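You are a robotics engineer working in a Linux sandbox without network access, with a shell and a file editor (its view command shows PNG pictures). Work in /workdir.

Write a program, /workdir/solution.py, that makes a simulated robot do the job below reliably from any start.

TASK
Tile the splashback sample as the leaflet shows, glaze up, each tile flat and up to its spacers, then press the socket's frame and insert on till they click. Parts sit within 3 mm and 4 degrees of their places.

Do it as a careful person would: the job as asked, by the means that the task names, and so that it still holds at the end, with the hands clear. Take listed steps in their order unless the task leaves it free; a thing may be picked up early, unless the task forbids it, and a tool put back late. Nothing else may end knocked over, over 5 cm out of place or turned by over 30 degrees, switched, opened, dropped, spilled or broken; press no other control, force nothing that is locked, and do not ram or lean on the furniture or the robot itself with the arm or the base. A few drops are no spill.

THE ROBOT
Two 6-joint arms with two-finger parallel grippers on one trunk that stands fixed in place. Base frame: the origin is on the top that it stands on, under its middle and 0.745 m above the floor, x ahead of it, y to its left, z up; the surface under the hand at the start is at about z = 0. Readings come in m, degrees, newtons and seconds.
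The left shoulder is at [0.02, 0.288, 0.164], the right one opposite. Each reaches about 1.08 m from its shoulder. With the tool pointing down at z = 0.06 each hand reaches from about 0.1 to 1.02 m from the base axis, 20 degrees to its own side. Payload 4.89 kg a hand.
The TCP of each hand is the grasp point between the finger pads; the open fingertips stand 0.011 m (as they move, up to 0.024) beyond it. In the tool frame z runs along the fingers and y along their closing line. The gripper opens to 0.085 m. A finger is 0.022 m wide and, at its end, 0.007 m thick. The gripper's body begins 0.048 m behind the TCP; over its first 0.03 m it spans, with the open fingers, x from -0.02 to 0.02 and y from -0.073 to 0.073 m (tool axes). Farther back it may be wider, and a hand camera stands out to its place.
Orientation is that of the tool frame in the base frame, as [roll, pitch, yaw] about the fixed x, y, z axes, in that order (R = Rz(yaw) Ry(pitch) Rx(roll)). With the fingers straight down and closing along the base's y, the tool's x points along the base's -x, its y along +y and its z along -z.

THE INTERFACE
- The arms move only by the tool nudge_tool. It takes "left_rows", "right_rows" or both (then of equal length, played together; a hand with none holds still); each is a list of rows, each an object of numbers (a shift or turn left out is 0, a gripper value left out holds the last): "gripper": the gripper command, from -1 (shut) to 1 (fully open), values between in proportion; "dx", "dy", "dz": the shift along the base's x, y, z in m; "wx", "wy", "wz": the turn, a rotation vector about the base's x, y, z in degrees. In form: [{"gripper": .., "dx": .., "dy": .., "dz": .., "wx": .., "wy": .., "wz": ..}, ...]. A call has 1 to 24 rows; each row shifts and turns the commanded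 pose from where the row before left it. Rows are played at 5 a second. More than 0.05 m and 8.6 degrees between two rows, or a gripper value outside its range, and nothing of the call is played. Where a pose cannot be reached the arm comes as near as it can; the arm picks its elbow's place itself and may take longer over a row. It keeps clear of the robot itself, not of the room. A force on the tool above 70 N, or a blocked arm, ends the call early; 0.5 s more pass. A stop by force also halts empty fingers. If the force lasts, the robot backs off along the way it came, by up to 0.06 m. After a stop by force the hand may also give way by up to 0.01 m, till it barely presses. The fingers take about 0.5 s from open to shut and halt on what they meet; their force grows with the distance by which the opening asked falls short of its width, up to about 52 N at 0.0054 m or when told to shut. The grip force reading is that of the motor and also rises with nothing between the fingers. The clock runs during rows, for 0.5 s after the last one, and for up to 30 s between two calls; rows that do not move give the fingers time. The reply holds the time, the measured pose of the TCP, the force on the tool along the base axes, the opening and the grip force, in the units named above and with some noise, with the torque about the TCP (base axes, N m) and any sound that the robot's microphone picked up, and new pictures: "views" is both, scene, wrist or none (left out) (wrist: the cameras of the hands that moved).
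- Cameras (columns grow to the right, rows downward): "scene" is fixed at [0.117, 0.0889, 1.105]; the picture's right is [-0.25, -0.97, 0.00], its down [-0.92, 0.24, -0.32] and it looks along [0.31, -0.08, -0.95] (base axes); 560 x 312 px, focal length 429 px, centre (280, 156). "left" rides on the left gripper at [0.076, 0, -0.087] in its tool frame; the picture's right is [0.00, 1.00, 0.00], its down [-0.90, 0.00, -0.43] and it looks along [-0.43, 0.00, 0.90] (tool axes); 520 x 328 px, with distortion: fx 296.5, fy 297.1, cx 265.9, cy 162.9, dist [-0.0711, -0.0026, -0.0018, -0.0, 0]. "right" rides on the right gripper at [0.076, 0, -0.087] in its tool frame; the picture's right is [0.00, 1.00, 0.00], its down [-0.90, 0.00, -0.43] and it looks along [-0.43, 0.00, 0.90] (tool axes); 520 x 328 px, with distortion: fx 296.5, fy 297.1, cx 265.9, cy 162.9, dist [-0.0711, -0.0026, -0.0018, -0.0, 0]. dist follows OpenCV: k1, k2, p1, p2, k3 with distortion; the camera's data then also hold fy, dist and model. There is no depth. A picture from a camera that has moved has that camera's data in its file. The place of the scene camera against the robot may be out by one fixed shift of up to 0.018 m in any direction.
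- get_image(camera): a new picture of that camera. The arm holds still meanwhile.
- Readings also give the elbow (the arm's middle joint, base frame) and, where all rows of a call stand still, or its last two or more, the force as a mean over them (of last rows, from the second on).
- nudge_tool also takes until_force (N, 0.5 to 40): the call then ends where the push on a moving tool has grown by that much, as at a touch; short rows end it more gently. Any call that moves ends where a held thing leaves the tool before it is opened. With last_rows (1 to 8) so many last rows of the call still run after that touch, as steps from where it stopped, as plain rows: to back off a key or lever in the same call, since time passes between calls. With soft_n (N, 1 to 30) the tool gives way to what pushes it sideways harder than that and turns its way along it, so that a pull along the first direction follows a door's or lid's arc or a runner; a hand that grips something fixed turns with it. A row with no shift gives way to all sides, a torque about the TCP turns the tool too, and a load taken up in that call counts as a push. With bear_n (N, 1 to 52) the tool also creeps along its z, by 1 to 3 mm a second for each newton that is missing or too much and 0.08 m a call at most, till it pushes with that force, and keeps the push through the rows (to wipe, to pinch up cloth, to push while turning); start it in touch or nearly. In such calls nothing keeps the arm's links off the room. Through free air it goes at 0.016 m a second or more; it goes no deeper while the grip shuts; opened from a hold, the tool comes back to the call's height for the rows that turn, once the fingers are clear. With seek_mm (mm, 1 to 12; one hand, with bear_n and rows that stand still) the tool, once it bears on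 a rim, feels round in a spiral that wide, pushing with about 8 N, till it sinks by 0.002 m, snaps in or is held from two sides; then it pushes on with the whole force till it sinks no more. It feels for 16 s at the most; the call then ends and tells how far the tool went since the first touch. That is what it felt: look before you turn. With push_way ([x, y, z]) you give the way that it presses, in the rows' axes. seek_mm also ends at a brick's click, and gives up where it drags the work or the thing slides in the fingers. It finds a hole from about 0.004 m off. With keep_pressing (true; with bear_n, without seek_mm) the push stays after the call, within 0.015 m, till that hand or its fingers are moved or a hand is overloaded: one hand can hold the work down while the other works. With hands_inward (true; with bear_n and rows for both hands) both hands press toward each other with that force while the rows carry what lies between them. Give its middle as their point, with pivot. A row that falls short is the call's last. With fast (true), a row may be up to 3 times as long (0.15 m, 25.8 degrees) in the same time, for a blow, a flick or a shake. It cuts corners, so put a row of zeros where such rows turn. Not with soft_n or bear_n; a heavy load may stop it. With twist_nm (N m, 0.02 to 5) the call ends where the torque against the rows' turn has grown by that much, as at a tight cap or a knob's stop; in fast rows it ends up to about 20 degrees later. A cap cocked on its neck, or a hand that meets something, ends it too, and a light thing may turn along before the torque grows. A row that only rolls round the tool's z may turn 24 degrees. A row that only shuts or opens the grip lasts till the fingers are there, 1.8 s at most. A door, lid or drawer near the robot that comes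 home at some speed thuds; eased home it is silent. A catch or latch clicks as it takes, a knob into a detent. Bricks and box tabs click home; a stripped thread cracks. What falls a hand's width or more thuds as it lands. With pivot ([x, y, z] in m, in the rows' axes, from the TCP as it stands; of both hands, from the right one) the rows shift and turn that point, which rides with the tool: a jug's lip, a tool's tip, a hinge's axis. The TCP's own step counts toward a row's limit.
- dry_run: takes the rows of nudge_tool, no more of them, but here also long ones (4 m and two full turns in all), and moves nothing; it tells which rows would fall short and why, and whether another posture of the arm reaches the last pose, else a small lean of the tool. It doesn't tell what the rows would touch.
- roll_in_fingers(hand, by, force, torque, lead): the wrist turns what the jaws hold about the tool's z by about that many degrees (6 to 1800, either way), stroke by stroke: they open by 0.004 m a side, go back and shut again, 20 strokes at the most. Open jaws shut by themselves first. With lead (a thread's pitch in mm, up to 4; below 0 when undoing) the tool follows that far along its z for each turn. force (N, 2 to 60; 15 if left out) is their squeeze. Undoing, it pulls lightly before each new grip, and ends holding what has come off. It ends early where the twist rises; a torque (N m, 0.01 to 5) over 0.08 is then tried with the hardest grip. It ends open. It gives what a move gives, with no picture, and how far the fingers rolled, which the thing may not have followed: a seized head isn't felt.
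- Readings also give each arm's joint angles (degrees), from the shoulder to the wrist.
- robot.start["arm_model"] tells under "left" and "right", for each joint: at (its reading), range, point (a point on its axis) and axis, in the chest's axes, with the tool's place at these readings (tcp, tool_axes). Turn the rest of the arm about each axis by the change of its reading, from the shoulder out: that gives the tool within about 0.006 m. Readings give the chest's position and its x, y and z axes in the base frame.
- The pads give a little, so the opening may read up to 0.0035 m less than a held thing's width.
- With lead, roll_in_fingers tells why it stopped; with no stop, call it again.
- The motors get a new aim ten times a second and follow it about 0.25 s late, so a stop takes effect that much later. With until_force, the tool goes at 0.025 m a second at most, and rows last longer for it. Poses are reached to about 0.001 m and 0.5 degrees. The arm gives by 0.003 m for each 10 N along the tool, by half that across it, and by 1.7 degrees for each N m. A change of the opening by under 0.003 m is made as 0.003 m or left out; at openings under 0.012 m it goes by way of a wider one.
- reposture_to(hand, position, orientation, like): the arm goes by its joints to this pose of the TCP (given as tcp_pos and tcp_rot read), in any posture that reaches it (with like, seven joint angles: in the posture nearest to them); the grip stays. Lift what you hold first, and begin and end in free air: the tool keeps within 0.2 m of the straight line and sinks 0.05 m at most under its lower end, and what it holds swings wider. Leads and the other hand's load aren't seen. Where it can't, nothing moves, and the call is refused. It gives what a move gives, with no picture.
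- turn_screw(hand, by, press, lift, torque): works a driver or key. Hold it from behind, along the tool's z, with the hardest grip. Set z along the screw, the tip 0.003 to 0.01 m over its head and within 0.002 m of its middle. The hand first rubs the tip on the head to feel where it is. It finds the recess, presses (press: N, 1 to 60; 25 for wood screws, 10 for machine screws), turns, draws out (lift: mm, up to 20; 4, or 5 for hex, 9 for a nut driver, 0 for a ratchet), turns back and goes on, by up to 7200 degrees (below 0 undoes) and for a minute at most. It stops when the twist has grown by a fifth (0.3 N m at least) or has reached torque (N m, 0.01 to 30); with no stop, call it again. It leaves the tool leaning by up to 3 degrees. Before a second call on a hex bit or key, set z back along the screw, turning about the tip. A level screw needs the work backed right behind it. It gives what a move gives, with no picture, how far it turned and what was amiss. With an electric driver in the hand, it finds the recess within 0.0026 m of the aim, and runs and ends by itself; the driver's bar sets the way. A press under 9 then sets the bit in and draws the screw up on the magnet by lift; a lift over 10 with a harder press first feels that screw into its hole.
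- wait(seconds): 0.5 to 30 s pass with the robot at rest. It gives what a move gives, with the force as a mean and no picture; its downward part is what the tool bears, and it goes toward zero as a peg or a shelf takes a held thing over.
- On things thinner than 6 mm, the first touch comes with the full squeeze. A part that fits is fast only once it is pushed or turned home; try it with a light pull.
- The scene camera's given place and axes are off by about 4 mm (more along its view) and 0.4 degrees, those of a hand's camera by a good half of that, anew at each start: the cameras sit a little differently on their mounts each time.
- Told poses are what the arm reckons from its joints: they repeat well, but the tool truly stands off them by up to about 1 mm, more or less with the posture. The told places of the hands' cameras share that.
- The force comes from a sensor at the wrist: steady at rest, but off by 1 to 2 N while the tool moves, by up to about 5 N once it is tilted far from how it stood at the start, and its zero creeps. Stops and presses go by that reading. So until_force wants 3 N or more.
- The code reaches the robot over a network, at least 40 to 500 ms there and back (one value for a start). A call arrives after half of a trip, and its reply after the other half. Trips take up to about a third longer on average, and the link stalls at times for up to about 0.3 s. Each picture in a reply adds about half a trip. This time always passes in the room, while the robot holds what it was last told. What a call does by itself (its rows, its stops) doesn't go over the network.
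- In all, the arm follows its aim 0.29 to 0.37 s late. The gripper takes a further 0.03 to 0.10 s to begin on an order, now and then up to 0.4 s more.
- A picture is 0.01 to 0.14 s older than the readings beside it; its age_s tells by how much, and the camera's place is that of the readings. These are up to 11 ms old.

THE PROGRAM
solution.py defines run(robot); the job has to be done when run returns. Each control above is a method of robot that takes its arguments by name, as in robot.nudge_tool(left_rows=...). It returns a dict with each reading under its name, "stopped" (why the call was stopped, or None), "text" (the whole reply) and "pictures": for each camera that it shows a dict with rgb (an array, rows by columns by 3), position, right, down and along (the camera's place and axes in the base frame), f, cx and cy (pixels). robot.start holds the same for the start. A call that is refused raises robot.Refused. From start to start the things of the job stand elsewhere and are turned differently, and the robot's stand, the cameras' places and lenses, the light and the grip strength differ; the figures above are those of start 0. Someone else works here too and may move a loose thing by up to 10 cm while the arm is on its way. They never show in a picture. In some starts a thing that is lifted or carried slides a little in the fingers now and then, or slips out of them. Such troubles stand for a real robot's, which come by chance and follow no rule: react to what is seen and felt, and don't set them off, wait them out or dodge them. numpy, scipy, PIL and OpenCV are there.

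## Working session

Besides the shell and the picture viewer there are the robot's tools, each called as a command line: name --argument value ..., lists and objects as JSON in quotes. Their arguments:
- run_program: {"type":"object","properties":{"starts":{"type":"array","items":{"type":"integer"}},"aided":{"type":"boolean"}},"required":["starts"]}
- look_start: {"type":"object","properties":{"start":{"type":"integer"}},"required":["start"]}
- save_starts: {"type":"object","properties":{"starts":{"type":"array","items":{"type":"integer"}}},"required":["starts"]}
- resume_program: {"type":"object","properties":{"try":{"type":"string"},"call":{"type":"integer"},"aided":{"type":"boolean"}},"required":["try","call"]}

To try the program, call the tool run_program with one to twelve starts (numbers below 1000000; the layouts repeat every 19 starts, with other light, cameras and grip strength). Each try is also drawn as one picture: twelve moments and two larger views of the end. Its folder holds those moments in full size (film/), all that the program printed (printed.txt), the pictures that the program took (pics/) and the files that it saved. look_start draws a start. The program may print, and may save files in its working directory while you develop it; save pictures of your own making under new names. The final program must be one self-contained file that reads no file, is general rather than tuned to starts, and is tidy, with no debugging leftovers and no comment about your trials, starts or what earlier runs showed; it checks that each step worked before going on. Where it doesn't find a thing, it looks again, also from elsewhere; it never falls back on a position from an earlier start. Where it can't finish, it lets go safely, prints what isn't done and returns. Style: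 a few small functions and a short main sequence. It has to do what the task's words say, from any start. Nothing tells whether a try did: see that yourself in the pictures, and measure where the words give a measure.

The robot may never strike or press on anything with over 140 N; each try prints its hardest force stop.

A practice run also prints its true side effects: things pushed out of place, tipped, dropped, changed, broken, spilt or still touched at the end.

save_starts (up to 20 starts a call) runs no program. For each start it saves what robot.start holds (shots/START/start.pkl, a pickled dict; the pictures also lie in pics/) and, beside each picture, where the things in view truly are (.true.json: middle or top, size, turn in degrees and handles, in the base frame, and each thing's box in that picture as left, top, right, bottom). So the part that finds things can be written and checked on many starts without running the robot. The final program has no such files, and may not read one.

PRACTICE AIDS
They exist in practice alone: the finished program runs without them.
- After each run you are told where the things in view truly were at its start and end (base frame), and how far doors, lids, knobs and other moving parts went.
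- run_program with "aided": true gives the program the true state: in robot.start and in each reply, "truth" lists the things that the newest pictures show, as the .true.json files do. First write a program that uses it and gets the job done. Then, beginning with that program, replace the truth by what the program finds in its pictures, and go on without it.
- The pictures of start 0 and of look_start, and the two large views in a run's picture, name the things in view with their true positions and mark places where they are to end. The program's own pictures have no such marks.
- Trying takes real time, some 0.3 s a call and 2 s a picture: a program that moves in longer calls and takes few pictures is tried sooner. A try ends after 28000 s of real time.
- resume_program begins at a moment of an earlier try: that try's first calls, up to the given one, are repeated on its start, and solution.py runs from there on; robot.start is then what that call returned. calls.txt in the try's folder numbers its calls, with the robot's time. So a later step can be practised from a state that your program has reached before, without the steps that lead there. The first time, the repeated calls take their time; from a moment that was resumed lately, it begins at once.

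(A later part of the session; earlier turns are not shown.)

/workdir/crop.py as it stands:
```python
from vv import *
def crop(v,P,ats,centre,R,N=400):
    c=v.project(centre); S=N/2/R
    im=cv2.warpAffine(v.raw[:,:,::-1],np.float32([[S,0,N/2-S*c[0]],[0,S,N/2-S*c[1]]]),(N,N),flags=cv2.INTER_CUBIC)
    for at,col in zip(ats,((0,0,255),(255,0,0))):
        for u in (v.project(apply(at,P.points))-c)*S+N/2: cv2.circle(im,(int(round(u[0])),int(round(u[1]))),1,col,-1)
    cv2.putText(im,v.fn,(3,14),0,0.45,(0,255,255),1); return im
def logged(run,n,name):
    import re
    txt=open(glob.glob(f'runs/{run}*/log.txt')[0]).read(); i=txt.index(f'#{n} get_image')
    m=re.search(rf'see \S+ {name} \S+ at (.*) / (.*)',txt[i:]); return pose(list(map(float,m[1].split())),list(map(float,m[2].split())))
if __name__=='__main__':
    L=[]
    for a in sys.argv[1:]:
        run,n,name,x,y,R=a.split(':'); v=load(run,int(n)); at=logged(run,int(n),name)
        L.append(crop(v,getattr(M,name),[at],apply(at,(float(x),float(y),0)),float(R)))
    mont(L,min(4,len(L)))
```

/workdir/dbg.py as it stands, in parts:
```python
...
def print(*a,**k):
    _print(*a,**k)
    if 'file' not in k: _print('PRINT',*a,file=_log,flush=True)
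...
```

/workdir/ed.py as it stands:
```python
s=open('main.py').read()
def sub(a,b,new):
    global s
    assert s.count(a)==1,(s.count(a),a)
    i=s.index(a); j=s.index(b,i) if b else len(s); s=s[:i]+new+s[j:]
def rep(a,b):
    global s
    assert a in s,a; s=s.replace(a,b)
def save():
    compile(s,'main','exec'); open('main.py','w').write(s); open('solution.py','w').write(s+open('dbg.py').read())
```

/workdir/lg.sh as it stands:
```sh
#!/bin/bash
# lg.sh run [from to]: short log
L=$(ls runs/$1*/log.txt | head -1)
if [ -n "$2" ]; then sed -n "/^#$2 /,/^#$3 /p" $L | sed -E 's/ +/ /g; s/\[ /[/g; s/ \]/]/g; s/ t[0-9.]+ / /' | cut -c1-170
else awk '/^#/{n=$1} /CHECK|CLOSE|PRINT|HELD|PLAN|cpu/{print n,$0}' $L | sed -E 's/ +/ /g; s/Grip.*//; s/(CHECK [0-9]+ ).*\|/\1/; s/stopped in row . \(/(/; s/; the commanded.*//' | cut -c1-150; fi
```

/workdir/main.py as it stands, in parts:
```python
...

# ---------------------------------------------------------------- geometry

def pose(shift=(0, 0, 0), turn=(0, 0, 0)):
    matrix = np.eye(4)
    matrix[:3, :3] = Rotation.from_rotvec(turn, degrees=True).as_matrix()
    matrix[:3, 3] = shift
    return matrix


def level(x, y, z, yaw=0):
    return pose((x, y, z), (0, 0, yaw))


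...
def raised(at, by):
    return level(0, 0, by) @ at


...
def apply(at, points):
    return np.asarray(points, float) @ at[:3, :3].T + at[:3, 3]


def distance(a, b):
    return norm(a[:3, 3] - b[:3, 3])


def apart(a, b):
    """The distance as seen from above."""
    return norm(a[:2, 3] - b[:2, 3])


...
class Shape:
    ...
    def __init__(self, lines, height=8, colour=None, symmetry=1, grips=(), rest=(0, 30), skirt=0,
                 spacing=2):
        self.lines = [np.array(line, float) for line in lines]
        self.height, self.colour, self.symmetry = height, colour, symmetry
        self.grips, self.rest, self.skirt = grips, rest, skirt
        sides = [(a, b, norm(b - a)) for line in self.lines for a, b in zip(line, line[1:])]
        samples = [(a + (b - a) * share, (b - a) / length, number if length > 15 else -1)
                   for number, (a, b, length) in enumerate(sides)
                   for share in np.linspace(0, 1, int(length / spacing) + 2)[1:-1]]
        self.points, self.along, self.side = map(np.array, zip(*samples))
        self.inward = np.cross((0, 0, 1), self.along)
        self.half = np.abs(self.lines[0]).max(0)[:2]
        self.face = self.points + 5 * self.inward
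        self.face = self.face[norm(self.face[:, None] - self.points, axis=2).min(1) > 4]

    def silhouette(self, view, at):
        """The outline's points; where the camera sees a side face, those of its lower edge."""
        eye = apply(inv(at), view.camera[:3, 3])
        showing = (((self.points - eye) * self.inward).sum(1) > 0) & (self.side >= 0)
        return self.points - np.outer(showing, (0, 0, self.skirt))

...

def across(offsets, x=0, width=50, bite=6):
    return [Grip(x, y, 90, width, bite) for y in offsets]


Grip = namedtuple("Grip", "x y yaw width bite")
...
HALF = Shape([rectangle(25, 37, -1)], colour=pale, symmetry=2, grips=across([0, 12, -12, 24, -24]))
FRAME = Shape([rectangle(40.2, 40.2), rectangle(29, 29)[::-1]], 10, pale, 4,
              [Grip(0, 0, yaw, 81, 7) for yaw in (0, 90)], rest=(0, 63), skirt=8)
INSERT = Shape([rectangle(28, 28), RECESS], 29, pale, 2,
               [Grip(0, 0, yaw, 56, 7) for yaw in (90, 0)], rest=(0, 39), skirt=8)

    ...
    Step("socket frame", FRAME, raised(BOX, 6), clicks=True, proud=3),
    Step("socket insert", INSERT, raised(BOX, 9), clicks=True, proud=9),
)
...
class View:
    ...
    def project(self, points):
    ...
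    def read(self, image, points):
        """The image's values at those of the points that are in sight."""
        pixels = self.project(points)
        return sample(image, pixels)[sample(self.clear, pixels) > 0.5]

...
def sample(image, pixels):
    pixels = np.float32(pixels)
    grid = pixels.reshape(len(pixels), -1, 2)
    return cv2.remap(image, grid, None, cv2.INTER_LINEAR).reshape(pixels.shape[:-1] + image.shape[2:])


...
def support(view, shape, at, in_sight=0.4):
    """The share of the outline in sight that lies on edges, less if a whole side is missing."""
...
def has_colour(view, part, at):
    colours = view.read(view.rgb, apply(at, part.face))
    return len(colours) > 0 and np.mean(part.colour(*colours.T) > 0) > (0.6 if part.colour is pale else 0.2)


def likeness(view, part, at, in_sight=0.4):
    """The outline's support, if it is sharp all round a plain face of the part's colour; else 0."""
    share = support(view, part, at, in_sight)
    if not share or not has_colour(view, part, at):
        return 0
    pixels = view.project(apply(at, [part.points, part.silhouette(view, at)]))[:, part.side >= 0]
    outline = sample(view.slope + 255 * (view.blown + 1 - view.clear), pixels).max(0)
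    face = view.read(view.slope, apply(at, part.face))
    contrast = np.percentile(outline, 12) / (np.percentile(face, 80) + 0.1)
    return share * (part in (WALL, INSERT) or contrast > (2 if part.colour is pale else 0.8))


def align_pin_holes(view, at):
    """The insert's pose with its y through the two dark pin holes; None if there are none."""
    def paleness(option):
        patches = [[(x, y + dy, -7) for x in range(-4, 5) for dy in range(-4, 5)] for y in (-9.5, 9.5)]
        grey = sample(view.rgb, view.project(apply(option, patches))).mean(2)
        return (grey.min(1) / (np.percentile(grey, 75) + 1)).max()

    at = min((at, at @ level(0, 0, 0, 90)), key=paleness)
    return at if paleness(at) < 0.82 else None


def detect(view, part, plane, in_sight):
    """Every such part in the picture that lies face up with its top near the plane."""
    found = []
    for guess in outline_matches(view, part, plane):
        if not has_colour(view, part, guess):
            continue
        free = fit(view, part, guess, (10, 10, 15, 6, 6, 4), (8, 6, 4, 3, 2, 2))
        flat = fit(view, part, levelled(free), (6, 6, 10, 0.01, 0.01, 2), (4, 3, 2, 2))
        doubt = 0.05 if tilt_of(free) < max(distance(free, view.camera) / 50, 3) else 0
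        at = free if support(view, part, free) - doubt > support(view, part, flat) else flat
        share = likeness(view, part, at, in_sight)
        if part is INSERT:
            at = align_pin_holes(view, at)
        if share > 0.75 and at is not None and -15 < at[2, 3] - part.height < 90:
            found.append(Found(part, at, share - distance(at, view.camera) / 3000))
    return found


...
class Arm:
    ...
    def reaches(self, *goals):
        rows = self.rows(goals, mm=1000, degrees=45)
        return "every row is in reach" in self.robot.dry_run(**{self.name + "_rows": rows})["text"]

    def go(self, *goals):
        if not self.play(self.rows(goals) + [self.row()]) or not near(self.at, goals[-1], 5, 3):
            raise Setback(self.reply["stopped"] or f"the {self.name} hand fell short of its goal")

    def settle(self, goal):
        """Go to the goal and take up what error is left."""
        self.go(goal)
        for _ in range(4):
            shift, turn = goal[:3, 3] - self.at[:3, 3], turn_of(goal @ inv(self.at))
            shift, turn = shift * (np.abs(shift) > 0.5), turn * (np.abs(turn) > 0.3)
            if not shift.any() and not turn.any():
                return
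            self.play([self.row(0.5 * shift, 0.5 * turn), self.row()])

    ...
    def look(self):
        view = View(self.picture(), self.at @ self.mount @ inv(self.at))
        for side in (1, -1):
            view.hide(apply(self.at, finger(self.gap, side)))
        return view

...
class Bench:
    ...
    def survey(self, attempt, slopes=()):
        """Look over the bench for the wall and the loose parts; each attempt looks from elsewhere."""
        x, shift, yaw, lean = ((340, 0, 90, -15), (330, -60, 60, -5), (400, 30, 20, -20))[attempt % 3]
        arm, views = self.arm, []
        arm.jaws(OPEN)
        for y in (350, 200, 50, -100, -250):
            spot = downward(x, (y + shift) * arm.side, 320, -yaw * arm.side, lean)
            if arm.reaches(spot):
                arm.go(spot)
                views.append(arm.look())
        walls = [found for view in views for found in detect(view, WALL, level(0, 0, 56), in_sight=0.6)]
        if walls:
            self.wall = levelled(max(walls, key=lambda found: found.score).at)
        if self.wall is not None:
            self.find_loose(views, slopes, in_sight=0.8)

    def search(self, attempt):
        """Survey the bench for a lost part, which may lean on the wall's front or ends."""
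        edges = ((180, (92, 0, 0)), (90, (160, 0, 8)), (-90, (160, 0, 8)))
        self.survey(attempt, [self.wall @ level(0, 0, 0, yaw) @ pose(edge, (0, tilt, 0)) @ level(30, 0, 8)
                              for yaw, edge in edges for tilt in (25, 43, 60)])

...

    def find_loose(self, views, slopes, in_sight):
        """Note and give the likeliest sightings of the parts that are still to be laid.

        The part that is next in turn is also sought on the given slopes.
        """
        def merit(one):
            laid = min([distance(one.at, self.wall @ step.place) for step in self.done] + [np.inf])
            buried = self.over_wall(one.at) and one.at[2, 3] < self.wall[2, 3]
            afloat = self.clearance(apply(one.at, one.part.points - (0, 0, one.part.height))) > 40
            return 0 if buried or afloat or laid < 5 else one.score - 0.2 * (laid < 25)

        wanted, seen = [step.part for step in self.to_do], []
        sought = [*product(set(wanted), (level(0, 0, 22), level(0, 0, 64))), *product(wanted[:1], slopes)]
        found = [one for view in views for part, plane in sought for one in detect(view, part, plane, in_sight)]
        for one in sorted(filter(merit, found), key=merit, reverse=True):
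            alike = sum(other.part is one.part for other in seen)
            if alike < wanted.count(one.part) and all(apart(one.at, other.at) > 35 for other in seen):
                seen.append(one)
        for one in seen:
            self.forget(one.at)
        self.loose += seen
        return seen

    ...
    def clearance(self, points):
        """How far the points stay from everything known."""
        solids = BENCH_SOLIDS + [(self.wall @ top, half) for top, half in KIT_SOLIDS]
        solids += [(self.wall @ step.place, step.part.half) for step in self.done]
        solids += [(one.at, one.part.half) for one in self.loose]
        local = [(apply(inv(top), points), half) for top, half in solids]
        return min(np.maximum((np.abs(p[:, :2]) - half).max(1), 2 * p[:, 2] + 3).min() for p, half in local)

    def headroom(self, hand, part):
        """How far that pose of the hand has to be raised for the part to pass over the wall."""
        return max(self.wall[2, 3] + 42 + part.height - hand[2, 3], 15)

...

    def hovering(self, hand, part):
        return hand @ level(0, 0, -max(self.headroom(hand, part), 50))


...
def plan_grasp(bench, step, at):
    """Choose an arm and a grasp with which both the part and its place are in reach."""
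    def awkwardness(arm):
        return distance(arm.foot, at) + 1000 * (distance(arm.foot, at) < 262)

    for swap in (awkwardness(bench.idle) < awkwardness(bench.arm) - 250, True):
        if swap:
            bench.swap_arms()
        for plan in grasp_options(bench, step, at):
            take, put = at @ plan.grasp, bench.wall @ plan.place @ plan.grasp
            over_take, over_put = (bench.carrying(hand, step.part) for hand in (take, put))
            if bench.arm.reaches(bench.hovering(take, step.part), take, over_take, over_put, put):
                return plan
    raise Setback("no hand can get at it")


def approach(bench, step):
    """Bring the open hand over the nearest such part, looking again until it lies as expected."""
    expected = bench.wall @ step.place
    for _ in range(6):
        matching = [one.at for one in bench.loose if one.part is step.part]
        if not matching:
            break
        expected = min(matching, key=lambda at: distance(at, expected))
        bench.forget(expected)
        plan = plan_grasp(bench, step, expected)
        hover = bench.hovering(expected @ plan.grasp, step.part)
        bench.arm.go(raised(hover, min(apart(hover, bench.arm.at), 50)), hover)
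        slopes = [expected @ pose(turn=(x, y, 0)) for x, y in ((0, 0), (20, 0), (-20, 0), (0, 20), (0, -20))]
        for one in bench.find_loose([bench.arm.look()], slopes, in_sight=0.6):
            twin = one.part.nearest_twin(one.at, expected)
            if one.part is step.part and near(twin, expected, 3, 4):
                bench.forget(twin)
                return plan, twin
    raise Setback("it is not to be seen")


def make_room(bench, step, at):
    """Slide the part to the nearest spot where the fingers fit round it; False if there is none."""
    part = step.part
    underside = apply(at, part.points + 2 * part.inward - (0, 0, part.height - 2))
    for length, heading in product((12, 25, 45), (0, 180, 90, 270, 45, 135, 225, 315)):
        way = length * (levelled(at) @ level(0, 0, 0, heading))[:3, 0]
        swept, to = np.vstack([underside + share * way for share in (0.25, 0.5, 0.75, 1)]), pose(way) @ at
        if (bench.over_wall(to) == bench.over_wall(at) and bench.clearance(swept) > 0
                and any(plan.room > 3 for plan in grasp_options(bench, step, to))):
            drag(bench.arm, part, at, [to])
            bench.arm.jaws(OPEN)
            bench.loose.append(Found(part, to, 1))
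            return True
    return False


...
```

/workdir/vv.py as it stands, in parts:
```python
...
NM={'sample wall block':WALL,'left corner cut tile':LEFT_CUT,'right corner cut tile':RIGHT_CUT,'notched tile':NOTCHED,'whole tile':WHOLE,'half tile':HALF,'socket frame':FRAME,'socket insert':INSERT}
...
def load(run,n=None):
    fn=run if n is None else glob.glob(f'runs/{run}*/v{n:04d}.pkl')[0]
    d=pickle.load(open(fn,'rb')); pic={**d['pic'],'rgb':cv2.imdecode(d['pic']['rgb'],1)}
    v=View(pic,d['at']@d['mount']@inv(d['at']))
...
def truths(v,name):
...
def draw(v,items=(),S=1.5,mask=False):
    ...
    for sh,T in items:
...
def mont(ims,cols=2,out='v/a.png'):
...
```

View /workdir/v/a.png

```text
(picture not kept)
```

```bash
cd /workdir && for x in 019_start40:113 019_start40:225 019_start3:160; do r=${x%:*}; n=${x#*:}; echo == $x; ./lg.sh $r $((n-4)) $((n+1)) | grep -E "get_image|PLAN|CUT|PRINT"; done; grep -E "look<survey" runs/019_start40/log.txt | awk '{printf "%s ",$1}' | cut -c1-200; echo; grep -E "look<survey" runs/019_start3/log.txt | awk '{printf "%s ",$1}' | cut -c1-100
```

```text
== 019_start40:113
#110 get_image look<survey
 LOOSE LEFT_CUT 0.88 404.7 151.1 57.3 / -32.7 -1.8 -3.0
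 LOOSE RIGHT_CUT 0.86 457.0 -337.2 23.9 / 0.0 -0.0 2.6
 PLAN left ('left corner cut tile', 0, 0) 0.7 8.8 59 at 404.7 151.1 57.3 / -32.7 -1.8 -3.0
#113 get_image look<approach<pick
PRINT left corner cut tile: it is not to be seen
== 019_start40:225
#222 get_image look<survey
 LOOSE RIGHT_CUT 0.81 430.1 -287.3 23.4 / 0.6 -8.9 0.9
 PLAN right ('right corner cut tile', 2, 0) 10.5 2.5 54 at 430.1 -287.3 23.4 / 0.6 -8.9 0.9
#225 get_image look<approach<pick
PRINT right corner cut tile: it is not to be seen
== 019_start3:160
#157 get_image look<survey
 LOOSE RIGHT_CUT 0.85 429.4 -215.1 24.6 / -0.0 -0.0 -7.5
 PLAN right ('right corner cut tile', 2, 0) 4.4 6.3 59 at 429.4 -215.1 24.6 / -0.0 -0.0 -7.5
#160 get_image look<approach<pick
PRINT right corner cut tile: it is not to be seen
#22 #25 #28 #31 #34 #62 #65 #68 #71 #74 #98 #101 #104 #107 #110 #124 #127 #130 #133 #136 #210 #213 #216 #219 #222 #236 #239 #242 #245 #248 #262 #265 #268 #271 #274 #343 #346 #349 #352 #355 #430 #433 #

#22 #25 #28 #31 #34 #65 #68 #71 #74 #77 #145 #148 #151 #154 #157 #171 #174 #177 #180 #183 #204 #207 
```

```bash
cd /workdir && python3 vv.py 3 0.9 019_start40:113,225 019_start3:160
```

```text
(no output)
```

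View /workdir/v/a.png

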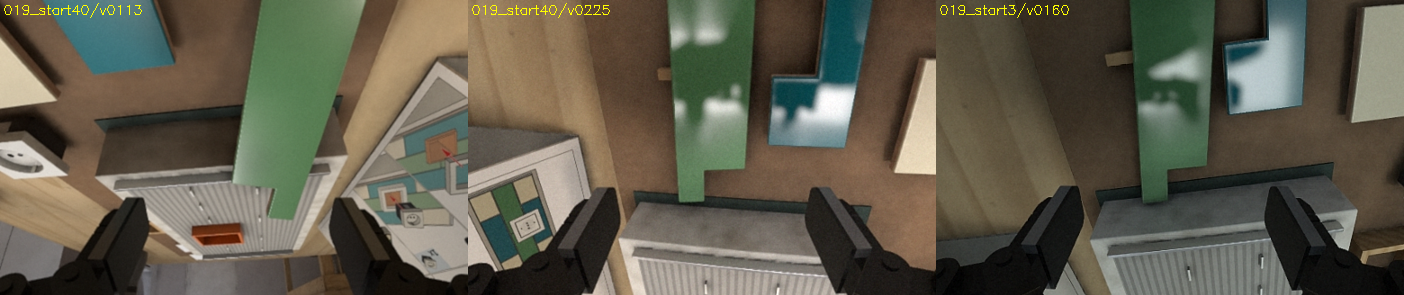

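```bash
cd /workdir && python3 - <<'EOF'
from ed import *
rep("""        self.face = self.points + 5 * self.inward
        self.face = self.face[norm(self.face[:, None] - self.points, axis=2).min(1) > 4]
""","""        insets = [(depth, self.points + depth * self.inward) for depth in range(5, 25, 3)]
        self.face = np.vstack([ring[norm(ring[:, None] - self.points, axis=2).min(1) > depth - 1]
                               for depth, ring in insets])
""")
sub("def likeness(","def align_pin_holes",'''def mottle(view, part, at):
    """How far the outline is from running sharply round a plain, bright face; about 0 at best."""
    pixels = view.project(apply(at, [part.points, part.silhouette(view, at)]))
    outline = sample(view.slope + 255 * view.blown, pixels).max(0)[sample(view.clear, pixels[0]) > 0.5]
    face = apply(at, part.face)
    around = sample(view.rgb, view.project(apply(at, part.points - 4 * part.inward)))
    if view.read(view.rgb, face).mean() < 0.7 * np.percentile(around.mean(1), 30):
        return 1
    return np.percentile(view.read(view.slope, face), 97) / (np.percentile(outline, 12) + 0.1)


def likeness(view, part, at, in_sight=0.4):
    """The outline's support if the face has the part's colour; a pale face has to be plain, too."""
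    share = support(view, part, at, in_sight)
    if not share or not has_colour(view, part, at):
        return 0
    return share - 0.4 * mottle(view, part, at) if part in (HALF, FRAME) else share


''')
rep("self.find_loose(views, slopes, in_sight=0.8)","self.find_loose(views, slopes)")
rep("def find_loose(self, views, slopes, in_sight):","def find_loose(self, views, slopes):")
rep("for one in detect(view, part, plane, in_sight)]","for one in detect(view, part, plane)]")
rep("def detect(view, part, plane, in_sight):","def detect(view, part, plane, in_sight=0.8):")
rep("bench.find_loose([bench.arm.look()], slopes, in_sight=0.6)","bench.find_loose([bench.arm.look()], slopes)")
sub("    def hovering(self","# -------",'''    def hovering(self, at, grasp, part):
        """The hand drawn back from this grasp to where its camera takes in the whole part."""
        back = max(self.headroom(at @ grasp, part), 50)
        return at @ grasp @ level(inv(grasp)[0, 3] + max(part.half[1] - 60, 0), 0, -back)


''')
rep("bench.arm.reaches(bench.hovering(take, step.part), take,","bench.arm.reaches(bench.hovering(at, plan.grasp, step.part), take,")
rep("""        hover = bench.hovering(expected @ plan.grasp, step.part)
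        bench.arm.go(raised(hover, min(apart(hover, bench.arm.at), 50)), hover)
""","""        bench.arm.go_over(bench.hovering(expected, plan.grasp, step.part))
""")
rep("""    def settle(self, goal):
""","""    def go_over(self, goal):
        \"\"\"Go to the goal from above, if the arm is long enough for that.\"\"\"
        over = raised(goal, min(apart(goal, self.at), 50))
        self.go(over if self.reaches(over) else goal, goal)

    def settle(self, goal):
""")
save()
EOF
sed -n '/^#6[3-9][0-9] /,/^#712 /p' runs/019_start55/log.txt | grep -E "TARGET|dry" | tail -64 | sed -E 's/^#[0-9]+ //; s/hand would fall short: //' | cut -c1-110 | uniq -c | awk 'NR<8 || NR%4==0' | head -24; grep -h PLAN runs/018_start5[15]/log.txt | grep -E " 4[67][0-9]\.[0-9] [0-9.]+ /"
```

```text
      5 dry r every row is in reach
      1   TARGET 337.7 -221.0 21.7 / 0.0 0.0 172.3
      1 dry r every row is in reach
      1   TARGET 338.1 -220.2 21.1 / 15.0 -0.3 172.1
      1 dry r every row is in reach
      1   TARGET 487.2 276.7 41.8 / -60.5 -34.2 -91.0
  PLAN right ('front right half tile', 0, 18) 6.6 14.2 59 at 305.9 470.4 24.8 / -0.0 -0.0 -0.2
  PLAN right ('front left half tile', 0, 18) 6.6 14.2 59 at 305.0 470.2 23.2 / -0.0 0.0 0.1
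```

```bash
cd /workdir && export OMP_NUM_THREADS=1 && cat > st4.py <<'EOF'
from vv import *
import re
np.set_printoptions(precision=2)
S=pickle.load(open('st.pkl','rb')); last=None; A={}
for s in S:
    if s[0]!=last: v=load(s[0]); last=s[0]
    A.setdefault(s[2],[]).append((s[4],likeness(v,NM[s[2]],s[3],0.8),support(v,NM[s[2]],s[3],0.8),s[6]/(s[7]+.1)))
for k,a in A.items():
    a=np.array(a); T=(a[:,0]<4)&(a[:,2]>0); F=a[:,0]>14
    print(k,'T',T.sum(),np.percentile(a[T,1],[0,1,3,10,50]),'F pass',(a[F,1]>.75).sum(),'old',((a[F,3]>2)&(a[F,2]>0)).sum(),np.sort(a[F,1])[::-1][:40:5])
# logged poses in pick and measure
B={}
for lg in sorted(glob.glob('runs/01[6-9]*/log.txt')):
    n=None; last=None
    for l in open(lg):
        if ' get_image' in l: n=int(l.split()[0][1:])
        m=re.search(r'see (pick|find_near)\S* (\w+) (\S+) at (.*) / (.*)',l)
        if m and (m[1]=='pick' or m[2] in('HALF','FRAME')) and float(m[3])>0.5:
            if n!=last: v=load(lg[:-7]+f'v{n:04d}.pkl'); last=n
            P=getattr(M,m[2]); at=pose(list(map(float,m[4].split())),list(map(float,m[5].split())))
            name=[k for k in NM if NM[k] is P][0]; d=min([distance(at,t) for t in truths(v,name)]+[99])
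            B.setdefault((m[1],m[2],d<7),[]).append(likeness(v,P,at))
for k in sorted(B): print(k,len(B[k]),np.sort(B[k])[:7] if k[2] else np.sort(B[k])[::-1][:7])
EOF
python3 st4.py
```

```text
half tile T 378 [-3.79 -1.02  0.69  0.88  0.98] F pass 34 old 504 [0.89 0.85 0.84 0.82 0.81 0.8  0.79 0.74]
whole tile T 89 [0.98 0.98 0.99 1.   1.  ] F pass 138 old 50 [0.97 0.88 0.88 0.88 0.88 0.87 0.87 0.87]
right corner cut tile T 111 [0.76 0.82 0.84 0.93 1.  ] F pass 71 old 52 [0.94 0.93 0.92 0.92 0.91 0.9  0.89 0.83]
notched tile T 122 [0.75 0.76 0.81 0.85 0.98] F pass 0 old 0 []
socket insert T 131 [0.78 0.83 0.88 0.97 1.  ] F pass 24 old 3 [0.83 0.8  0.78 0.76 0.75 0.  ]
left corner cut tile T 100 [0.79 0.85 0.92 0.95 1.  ] F pass 59 old 52 [1.   0.94 0.92 0.92 0.91 0.9  0.89 0.82]
socket frame T 71 [-2.07 -0.21  0.81  0.92  0.97] F pass 3 old 5 [ 0.9   0.15  0.01  0.   -0.07 -0.15 -0.21 -0.29]
('find_near', 'FRAME', np.True_) 45 [0.79 0.8  0.84 0.85 0.86 0.87 0.89]
('find_near', 'HALF', False) 95 [0.65 0.64 0.64 0.62 0.62 0.61 0.61]
('find_near', 'HALF', np.True_) 585 [-1.38  0.86  0.86  0.86  0.86  0.86  0.86]
('pick', 'FRAME', np.True_) 18 [0.89 0.9  0.9  0.9  0.91 0.91 0.92]
('pick', 'HALF', np.True_) 88 [0.37 0.84 0.86 0.86 0.89 0.91 0.91]
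('pick', 'INSERT', np.True_) 18 [0.96 0.97 0.98 0.99 0.99 1.   1.  ]
('pick', 'LEFT_CUT', np.True_) 27 [0.87 0.9  0.95 0.99 0.99 0.99 0.99]
('pick', 'NOTCHED', np.True_) 36 [0.71 0.71 0.71 0.74 0.8  0.8  0.81]
('pick', 'RIGHT_CUT', np.True_) 27 [0.89 0.98 0.98 0.98 0.98 0.99 0.99]
('pick', 'WHOLE', np.True_) 23 [0.8  0.96 0.97 0.97 0.97 0.98 0.99]
```

```bash
cd /workdir && export OMP_NUM_THREADS=1 && cat > st5.py <<'EOF'
from vv import *
from crop import crop
import re
L=[]
for lg in sorted(glob.glob('runs/01[6-9]*/log.txt')):
    n=None; last=None
    for l in open(lg):
        if ' get_image' in l: n=int(l.split()[0][1:])
        m=re.search(r'see (pick|find_near)\S* (\w+) (\S+) at (.*) / (.*)',l)
        if m and m[2] in('HALF','FRAME') and float(m[3])>0.3:
            if n!=last: v=load(lg[:-7]+f'v{n:04d}.pkl'); last=n
            P=getattr(M,m[2]); at=pose(list(map(float,m[4].split())),list(map(float,m[5].split())))
            name=[k for k in NM if NM[k] is P][0]; d=min([distance(at,t) for t in truths(v,name)]+[99])
            if d<7 and likeness(v,P,at)<0.7: L.append(draw(v,[(P,at)],0.9)); print(v.fn,m[1],round(d,1),m[3],likeness(v,P,at))
S=pickle.load(open('st.pkl','rb'))
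for s in S:
    if s[2]=='socket frame' and s[4]<4:
        v=load(s[0])
        if likeness(v,FRAME,s[3])<.75: L.append(draw(v,[(FRAME,s[3])],0.9))
mont(L[:6],3)
EOF
python3 st5.py
```

```text
018_start55/v0347 pick 2.0 0.73 0.36681761444381045
019_start40/v0985 find_near 2.6 0.86 -1.3773966373184756
```

View /workdir/v/a.png

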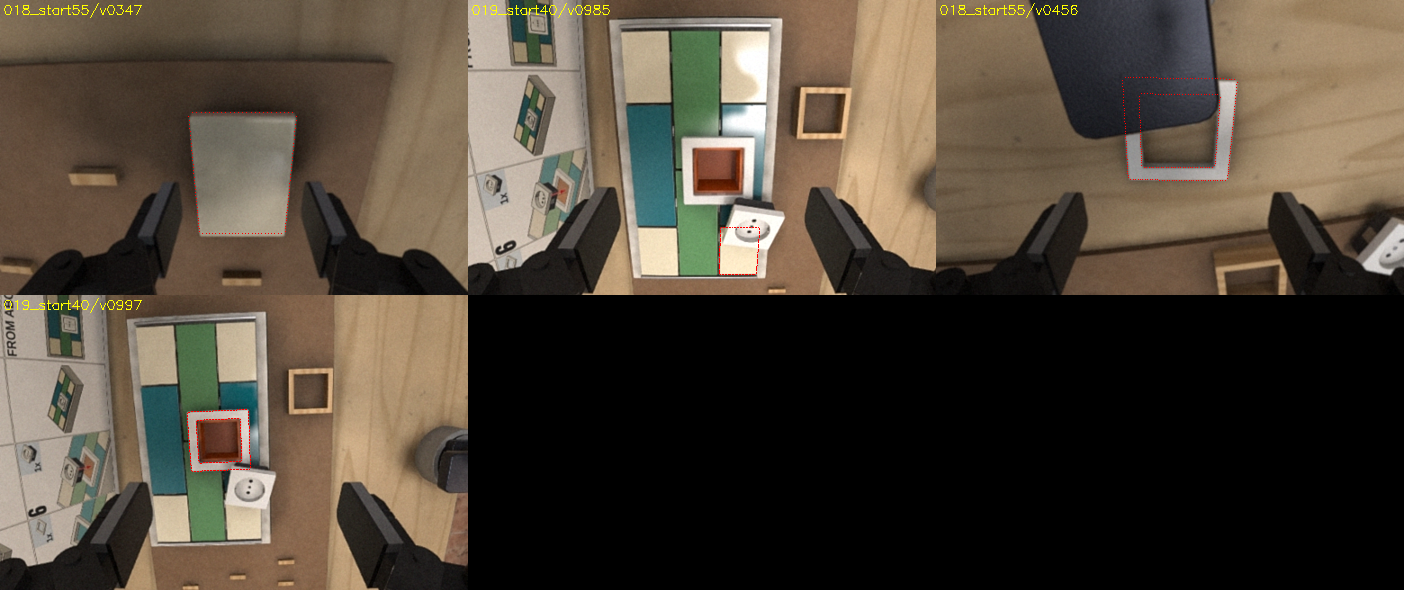

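```bash
cd /workdir && cat > slips.py <<'EOF'
import glob,re,collections,sys
C=collections.Counter()
for fn in sorted(glob.glob('runs/0*/log.txt')):
    if fn[5:8]<(sys.argv[1] if len(sys.argv)>1 else '010'): continue
    part=None;k=0;t0=0;ev=[];inj=False
    for l in open(fn):
        m=re.search(r"PLAN \w+ \(?'?([a-z ]+)",l)
        if m: part=m[1].replace(' tile','')
        m=re.match(r'#(\d+) t([\d.]+) (\S*)',l)
        if m:
            g=re.search(r' g ([\d.]+) ([\d.]+)',l)
            if g and 'jaws<pick' in m[3] and float(g[2])>15: k+=1;t0=float(m[2]);C[(part or '?').split()[-1]]+=1;F=g[2]
            if 'left the tool' in l and 'rise' not in m[3]: ev.append(f'[{part} lift{k} +{float(m[2])-t0:.1f}s {m[3]} F{F}]')
        m=re.search(r'HELD (\w+).*slid (\S+) (\S+) (\S+) / (\S+) (\S+) (\S+)',l)
        if m:
            v=[abs(float(x)) for x in m.groups()[1:]]
            if max(v[:3])>1.8 or max(v[3:])>2: ev.append(f'({m[1]} lift{k} slid '+' '.join(m.groups()[1:])+')')
    if ev: print(fn[5:-8],*ev)
print(C)
EOF
python3 slips.py
```

```text
010_start0 [back right half lift7 +6.9s feel<lay F50.9]
011_start0 (LEFT_CUT lift1 slid 0.8 0.1 -2.2 -3.0 -0.0 -0.1) (LEFT_CUT lift1 slid -0.3 -1.9 -1.7 0.6 0.0 0.1) (LEFT_CUT lift1 slid -0.0 2.0 1.3 -1.3 0.0 -0.0) (LEFT_CUT lift1 slid 0.1 -2.1 -1.6 1.2 0.0 -0.0) [right corner cut lift2 +1.2s go<pick F50.7] [notched lift4 +1.4s go<pick F50.8] (NOTCHED lift5 slid 0.8 1.2 -2.4 0.8 -0.0 0.5)
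014_start1 [socket frame lift9 +34.7s press_home F36.9] [socket frame lift9 +38.4s press_home F36.9]
014_start3 [notched lift3 +4.6s go<lay F50.9] [notched lift4 +5.6s go<settle<lay F50.8] [whole lift5 +5.3s go<lay F51.1] [socket frame lift10 +32.0s press_home F45.9]
016_start0 [notched lift3 +4.7s go<lay F51.2]
016_start1 (RIGHT_CUT lift2 slid -0.3 -3.9 0.4 4.4 -0.1 1.1) (RIGHT_CUT lift2 slid 0.5 3.1 -0.5 -0.0 -0.0 -0.8)
016_start24 (LEFT_CUT lift1 slid -0.5 0.6 2.4 -5.1 -0.0 -1.1) (LEFT_CUT lift1 slid 0.1 -2.4 -2.2 -0.0 -0.0 1.8)
016_start28 (RIGHT_CUT lift2 slid -0.2 -0.7 -2.1 4.0 -0.0 0.2) [front left half lift6 +4.4s go<lay F39.5]
016_start30 (LEFT_CUT lift1 slid -0.4 3.1 1.0 -3.6 -0.0 -0.8) (RIGHT_CUT lift2 slid -0.2 -5.2 1.9 5.1 -0.1 1.0) (RIGHT_CUT lift2 slid 0.3 4.8 -1.0 0.0 0.0 -0.8)
017_start0 [whole lift4 +15.8s feel<lower<lay F50.8]
017_start28 [front left half lift6 +4.8s go<lay F39.1] (INSERT lift11 slid 0.2 0.2 -3.8 -0.0 -0.0 -0.0)
018_start40 [notched lift3 +5.2s go<lay F51.1]
018_start42 (LEFT_CUT lift1 slid -0.3 -0.3 -2.5 -4.2 0.0 -0.1) [notched lift3 +3.0s go<pick F42.4] (HALF lift6 slid -0.4 0.4 1.9 -0.0 0.0 0.1) (HALF lift9 slid 0.1 3.0 -2.2 -0.0 -0.0 -0.8)
018_start51 [notched lift3 +3.8s go<pick F47.2] (HALF lift6 slid -0.1 0.4 -2.4 0.0 0.0 -0.1) (HALF lift8 slid 0.2 -0.6 -3.0 0.0 0.0 -0.1) (FRAME lift10 slid 0.6 -0.0 -2.9 0.0 -0.0 -0.1)
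019_start40 [left corner cut lift1 +3.1s go<pick F50.7] [whole lift9 +5.3s go<lay<lay F50.7]
019_start55 (HALF lift12 slid 0.3 -0.3 -1.4 -2.4 -0.0 0.4)
Counter({'half': 97, 'cut': 62, 'notched': 33, 'whole': 27, 'frame': 20, 'insert': 19})
```

```bash
cd /workdir && python3 - <<'EOF'
from ed import *
rep("def across(offsets, x=0, width=50, bite=6):","def across(offsets, x=0, width=50, bite=7.7):")
rep("[Grip(0, 0, yaw, 81, 7) for","[Grip(0, 0, yaw, 81, 9) for")
rep("[Grip(0, 0, yaw, 56, 7) for","[Grip(0, 0, yaw, 56, 9) for")
rep("clicks=True, proud=9)","clicks=True, proud=10)")
rep("2 * p[:, 2] + 3)","2 * p[:, 2] + 6)")
rep("(0, 0, part.height - 2))","(0, 0, part.height - 0.5))")
save()
EOF
```

```text
(no output)
```

run_program --starts '[0,3,40,42,51,55]' --aided true

```text
start 0: the program ran to its end; ended at 1006 s after 574 calls; force stops 0; side effects: none; picture: runs/020_start0/film.png
truly, at the start (base frame, m): sample wall block middle [0.428, 0.06, 0.04], turned -90.0 degrees; left corner cut tile middle [0.475, 0.365, 0.02], turned -90.0 degrees; right corner cut tile middle [0.475, -0.245, 0.02], turned -90.0 degrees; whole tile middle [0.39, 0.365, 0.02], turned -90.0 degrees; notched tile middle [0.39, -0.245, 0.02], turned -90.0 degrees; half tile middle [0.305, 0.42, 0.02], turned -90.0 degrees; half tile middle [0.305, 0.31, 0.02], turned -90.0 degrees; half tile middle [0.305, -0.19, 0.02], turned -90.0 degrees; half tile middle [0.305, -0.3, 0.02], turned -90.0 degrees; socket frame middle [0.256, 0.134, 0.014], turned -80.0 degrees; socket insert middle [0.211, -0.074, 0.019], turned -92.0 degrees; splashback leaflet middle [0.649, 0.097, 0.133], turned -89.0 degrees; tiling kit board middle [0.385, 0.06, 0.016], turned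 -90.0 degrees
truly, at the end (base frame, m): sample wall block middle [0.428, 0.06, 0.04], turned -90.0 degrees; left corner cut tile middle [0.429, 0.137, 0.06], turned -90.0 degrees; right corner cut tile middle [0.428, -0.016, 0.06], turned -90.0 degrees; whole tile middle [0.481, 0.06, 0.06], turned -90.0 degrees; notched tile middle [0.376, 0.06, 0.06], turned -90.0 degrees; half tile middle [0.376, 0.174, 0.06], turned -90.0 degrees; half tile middle [0.48, 0.174, 0.06], turned -90.0 degrees; half tile middle [0.481, -0.055, 0.06], turned -90.0 degrees; half tile middle [0.376, -0.056, 0.06], turned -90.0 degrees; socket frame middle [0.404, 0.06, 0.069], turned 0.0 degrees; socket insert middle [0.404, 0.06, 0.063], turned -91.0 degrees; tiling kit board middle [0.385, 0.06, 0.016], turned -90.0 degrees; splashback leaflet middle [0.649, 0.097, 0.133], turned -89.0 degrees
notched tile: it is not to be seen
front left half tile: stopped in row 4 (right hand): the held thing left the tool; the commanded pose is now the measured one
front left half tile: stopped in row 4 (right hand): the held thing left the tool; the commanded pose is now the measured one
front right half tile: it is no longer where it was seen
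The sample is tiled and the socket is on.

start 3: the program ran to its end; ended at 879 s after 515 calls; force stops 0; side effects: none; picture: runs/020_start3/film.png
truly, at the start (base frame, m): sample wall block middle [0.406, 0.025, 0.04], turned -90.0 degrees; left corner cut tile middle [0.45, 0.33, 0.02], turned -90.0 degrees; right corner cut tile middle [0.455, -0.28, 0.02], turned -90.0 degrees; whole tile middle [0.365, 0.329, 0.02], turned -90.0 degrees; notched tile middle [0.37, -0.281, 0.02], turned -90.0 degrees; half tile middle [0.28, 0.384, 0.02], turned -90.0 degrees; half tile middle [0.281, 0.274, 0.02], turned -90.0 degrees; half tile middle [0.285, -0.226, 0.02], turned -90.0 degrees; half tile middle [0.286, -0.336, 0.02], turned -90.0 degrees; socket frame middle [0.238, 0.06, 0.014], turned 167.0 degrees; socket insert middle [0.222, -0.139, 0.024], turned -109.0 degrees; splashback leaflet middle [0.646, 0.108, 0.133], turned -87.0 degrees; tiling kit board middle [0.363, 0.024, 0.016], turned -90.0 degrees
truly, at the end (base frame, m): sample wall block middle [0.406, 0.025, 0.04], turned -90.0 degrees; left corner cut tile middle [0.405, 0.102, 0.06], turned -89.0 degrees; right corner cut tile middle [0.407, -0.052, 0.06], turned -89.0 degrees; whole tile middle [0.459, 0.026, 0.06], turned -89.0 degrees; notched tile middle [0.354, 0.024, 0.06], turned -89.0 degrees; half tile middle [0.353, 0.138, 0.06], turned -90.0 degrees; half tile middle [0.457, 0.14, 0.06], turned -89.0 degrees; half tile middle [0.459, -0.089, 0.06], turned -89.0 degrees; half tile middle [0.355, -0.09, 0.06], turned -90.0 degrees; socket frame middle [0.382, 0.025, 0.069], turned 91.0 degrees; socket insert middle [0.382, 0.025, 0.063], turned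 -90.0 degrees; tiling kit board middle [0.363, 0.024, 0.016], turned -90.0 degrees; splashback leaflet middle [0.646, 0.108, 0.133], turned -87.0 degrees
notched tile: it is not to be seen
front left half tile: stopped in row 4 (right hand): the held thing left the tool; the commanded pose is now the measured one
The sample is tiled and the socket is on.

start 40: the program ran to its end; ended at 1073 s after 560 calls; force stops 0; side effects: none; picture: runs/020_start40/film.png
truly, at the start (base frame, m): sample wall block middle [0.395, -0.034, 0.04], turned -87.0 degrees; left corner cut tile middle [0.428, 0.272, 0.02], turned -87.0 degrees; right corner cut tile middle [0.456, -0.337, 0.02], turned -87.0 degrees; whole tile middle [0.343, 0.269, 0.02], turned -87.0 degrees; notched tile middle [0.371, -0.341, 0.02], turned -87.0 degrees; half tile middle [0.256, 0.32, 0.02], turned -87.0 degrees; half tile middle [0.261, 0.21, 0.02], turned -87.0 degrees; half tile middle [0.283, -0.29, 0.02], turned -87.0 degrees; half tile middle [0.288, -0.4, 0.02], turned -87.0 degrees; socket frame middle [0.144, 0.223, 0.01], turned 63.0 degrees; socket insert middle [0.223, 0.124, 0.024], turned -178.0 degrees; splashback leaflet middle [0.643, -0.04, 0.133], turned -90.0 degrees; tiling kit board middle [0.352, -0.036, 0.016], turned -87.0 degrees
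truly, at the end (base frame, m): sample wall block middle [0.395, -0.034, 0.04], turned -87.0 degrees; left corner cut tile middle [0.392, 0.042, 0.06], turned -88.0 degrees; right corner cut tile middle [0.398, -0.111, 0.06], turned -87.0 degrees; whole tile middle [0.448, -0.032, 0.06], turned -88.0 degrees; notched tile middle [0.343, -0.036, 0.06], turned -87.0 degrees; half tile middle [0.338, 0.078, 0.06], turned -87.0 degrees; half tile middle [0.442, 0.082, 0.06], turned -88.0 degrees; half tile middle [0.453, -0.146, 0.06], turned -87.0 degrees; half tile middle [0.348, -0.15, 0.06], turned -87.0 degrees; socket frame middle [0.371, -0.035, 0.069], turned 3.0 degrees; socket insert middle [0.371, -0.035, 0.063], turned -88.0 degrees; tiling kit board middle [0.352, -0.036, 0.016], turned -87.0 degrees; splashback leaflet middle [0.643, -0.04, 0.133], turned -90.0 degrees
notched tile: it is not to be seen
front left half tile: stopped in row 6 (right hand): the held thing left the tool; the commanded pose is now the measured one
front right half tile: it slipped out of the fingers
The sample is tiled and the socket is on.

start 42: the program ran to its end; ended at 777 s after 440 calls; force stops 0; side effects: none; picture: runs/020_start42/film.png
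truly, at the start (base frame, m): sample wall block middle [0.428, 0.06, 0.04], turned -90.0 degrees; left corner cut tile middle [0.475, 0.365, 0.02], turned -90.0 degrees; right corner cut tile middle [0.475, -0.245, 0.02], turned -90.0 degrees; whole tile middle [0.39, 0.365, 0.02], turned -90.0 degrees; notched tile middle [0.39, -0.245, 0.02], turned -90.0 degrees; half tile middle [0.305, 0.42, 0.02], turned -90.0 degrees; half tile middle [0.305, 0.31, 0.02], turned -90.0 degrees; half tile middle [0.305, -0.19, 0.02], turned -90.0 degrees; half tile middle [0.305, -0.3, 0.02], turned -90.0 degrees; socket frame middle [0.168, 0.293, 0.005], turned -64.0 degrees; socket insert middle [0.25, -0.084, 0.024], turned -140.0 degrees; splashback leaflet middle [0.643, 0.06, 0.133], turned -90.0 degrees; tiling kit board middle [0.385, 0.06, 0.016], turned -90.0 degrees
truly, at the end (base frame, m): sample wall block middle [0.428, 0.06, 0.04], turned -90.0 degrees; left corner cut tile middle [0.429, 0.136, 0.06], turned -90.0 degrees; right corner cut tile middle [0.428, -0.017, 0.06], turned -90.0 degrees; whole tile middle [0.481, 0.06, 0.06], turned -90.0 degrees; notched tile middle [0.376, 0.06, 0.06], turned -90.0 degrees; half tile middle [0.376, 0.175, 0.06], turned -90.0 degrees; half tile middle [0.481, 0.175, 0.06], turned -90.0 degrees; half tile middle [0.481, -0.054, 0.06], turned -90.0 degrees; half tile middle [0.376, -0.055, 0.06], turned -90.0 degrees; socket frame middle [0.404, 0.06, 0.069], turned -90.0 degrees; socket insert middle [0.404, 0.06, 0.063], turned -90.0 degrees; tiling kit board middle [0.385, 0.06, 0.016], turned -90.0 degrees; splashback leaflet middle [0.643, 0.06, 0.133], turned -90.0 degrees
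The sample is tiled and the socket is on.

start 51: the program ran to its end; ended at 1156 s after 520 calls; force stops 0; side effects: none; picture: runs/020_start51/film.png
truly, at the start (base frame, m): sample wall block middle [0.428, 0.11, 0.04], turned -90.0 degrees; left corner cut tile middle [0.475, 0.415, 0.02], turned -90.0 degrees; right corner cut tile middle [0.475, -0.195, 0.02], turned -90.0 degrees; whole tile middle [0.39, 0.415, 0.02], turned -90.0 degrees; notched tile middle [0.39, -0.195, 0.02], turned -90.0 degrees; half tile middle [0.305, 0.47, 0.02], turned -90.0 degrees; half tile middle [0.305, 0.36, 0.02], turned -90.0 degrees; half tile middle [0.305, -0.14, 0.02], turned -90.0 degrees; half tile middle [0.305, -0.25, 0.02], turned -90.0 degrees; socket frame middle [0.222, 0.163, 0.013], turned 87.0 degrees; socket insert middle [0.181, -0.055, 0.015], turned 54.0 degrees; splashback leaflet middle [0.647, 0.141, 0.133], turned -90.0 degrees; tiling kit board middle [0.385, 0.11, 0.016], turned -90.0 degrees
truly, at the end (base frame, m): sample wall block middle [0.428, 0.11, 0.04], turned -90.0 degrees; left corner cut tile middle [0.428, 0.187, 0.06], turned -90.0 degrees; right corner cut tile middle [0.428, 0.033, 0.06], turned -90.0 degrees; whole tile middle [0.481, 0.11, 0.06], turned -90.0 degrees; notched tile middle [0.376, 0.11, 0.06], turned -90.0 degrees; half tile middle [0.376, 0.225, 0.06], turned -90.0 degrees; half tile middle [0.481, -0.005, 0.06], turned -90.0 degrees; half tile middle [0.376, -0.004, 0.06], turned -89.0 degrees; socket frame middle [0.404, 0.11, 0.069], turned 0.0 degrees; socket insert middle [0.404, 0.11, 0.063], turned 90.0 degrees; tiling kit board middle [0.385, 0.11, 0.016], turned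 -90.0 degrees; splashback leaflet middle [0.647, 0.141, 0.133], turned -90.0 degrees
notched tile: it is not to be seen
back left half tile: it slipped out of the fingers
back right half tile: stopped in row 7 (right hand): the held thing left the tool; the commanded pose is now the measured one
The sample is tiled and the socket is on.

start 55: the program ran to its end; ended at 922 s after 486 calls; force stops 0; side effects: none; picture: runs/020_start55/film.png
truly, at the start (base frame, m): sample wall block middle [0.428, 0.11, 0.04], turned -90.0 degrees; left corner cut tile middle [0.475, 0.415, 0.02], turned -90.0 degrees; right corner cut tile middle [0.475, -0.195, 0.02], turned -90.0 degrees; whole tile middle [0.39, 0.415, 0.02], turned -90.0 degrees; notched tile middle [0.39, -0.195, 0.02], turned -90.0 degrees; half tile middle [0.305, 0.47, 0.02], turned -90.0 degrees; half tile middle [0.305, 0.36, 0.02], turned -90.0 degrees; half tile middle [0.305, -0.14, 0.02], turned -90.0 degrees; half tile middle [0.305, -0.25, 0.02], turned -90.0 degrees; socket frame middle [0.117, 0.005, 0.005], turned -100.0 degrees; socket insert middle [0.25, 0.182, 0.024], turned -29.0 degrees; splashback leaflet middle [0.653, 0.085, 0.133], turned -90.0 degrees
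truly, at the end (base frame, m): sample wall block middle [0.428, 0.11, 0.04], turned -90.0 degrees; left corner cut tile middle [0.428, 0.187, 0.06], turned -90.0 degrees; right corner cut tile middle [0.428, 0.033, 0.06], turned -90.0 degrees; whole tile middle [0.481, 0.11, 0.06], turned -90.0 degrees; notched tile middle [0.375, 0.11, 0.06], turned -90.0 degrees; half tile middle [0.376, 0.225, 0.06], turned -90.0 degrees; half tile middle [0.481, 0.225, 0.06], turned -90.0 degrees; half tile middle [0.481, -0.005, 0.06], turned -90.0 degrees; half tile middle [0.376, -0.004, 0.06], turned -90.0 degrees; socket frame middle [0.404, 0.11, 0.069], turned -180.0 degrees; socket insert middle [0.404, 0.11, 0.063], turned -90.0 degrees; tiling kit board middle [0.385, 0.11, 0.016], turned -90.0 degrees; splashback leaflet middle [0.653, 0.085, 0.133], turned -90.0 degrees
notched tile: it is not to be seen
The sample is tiled and the socket is on.
```

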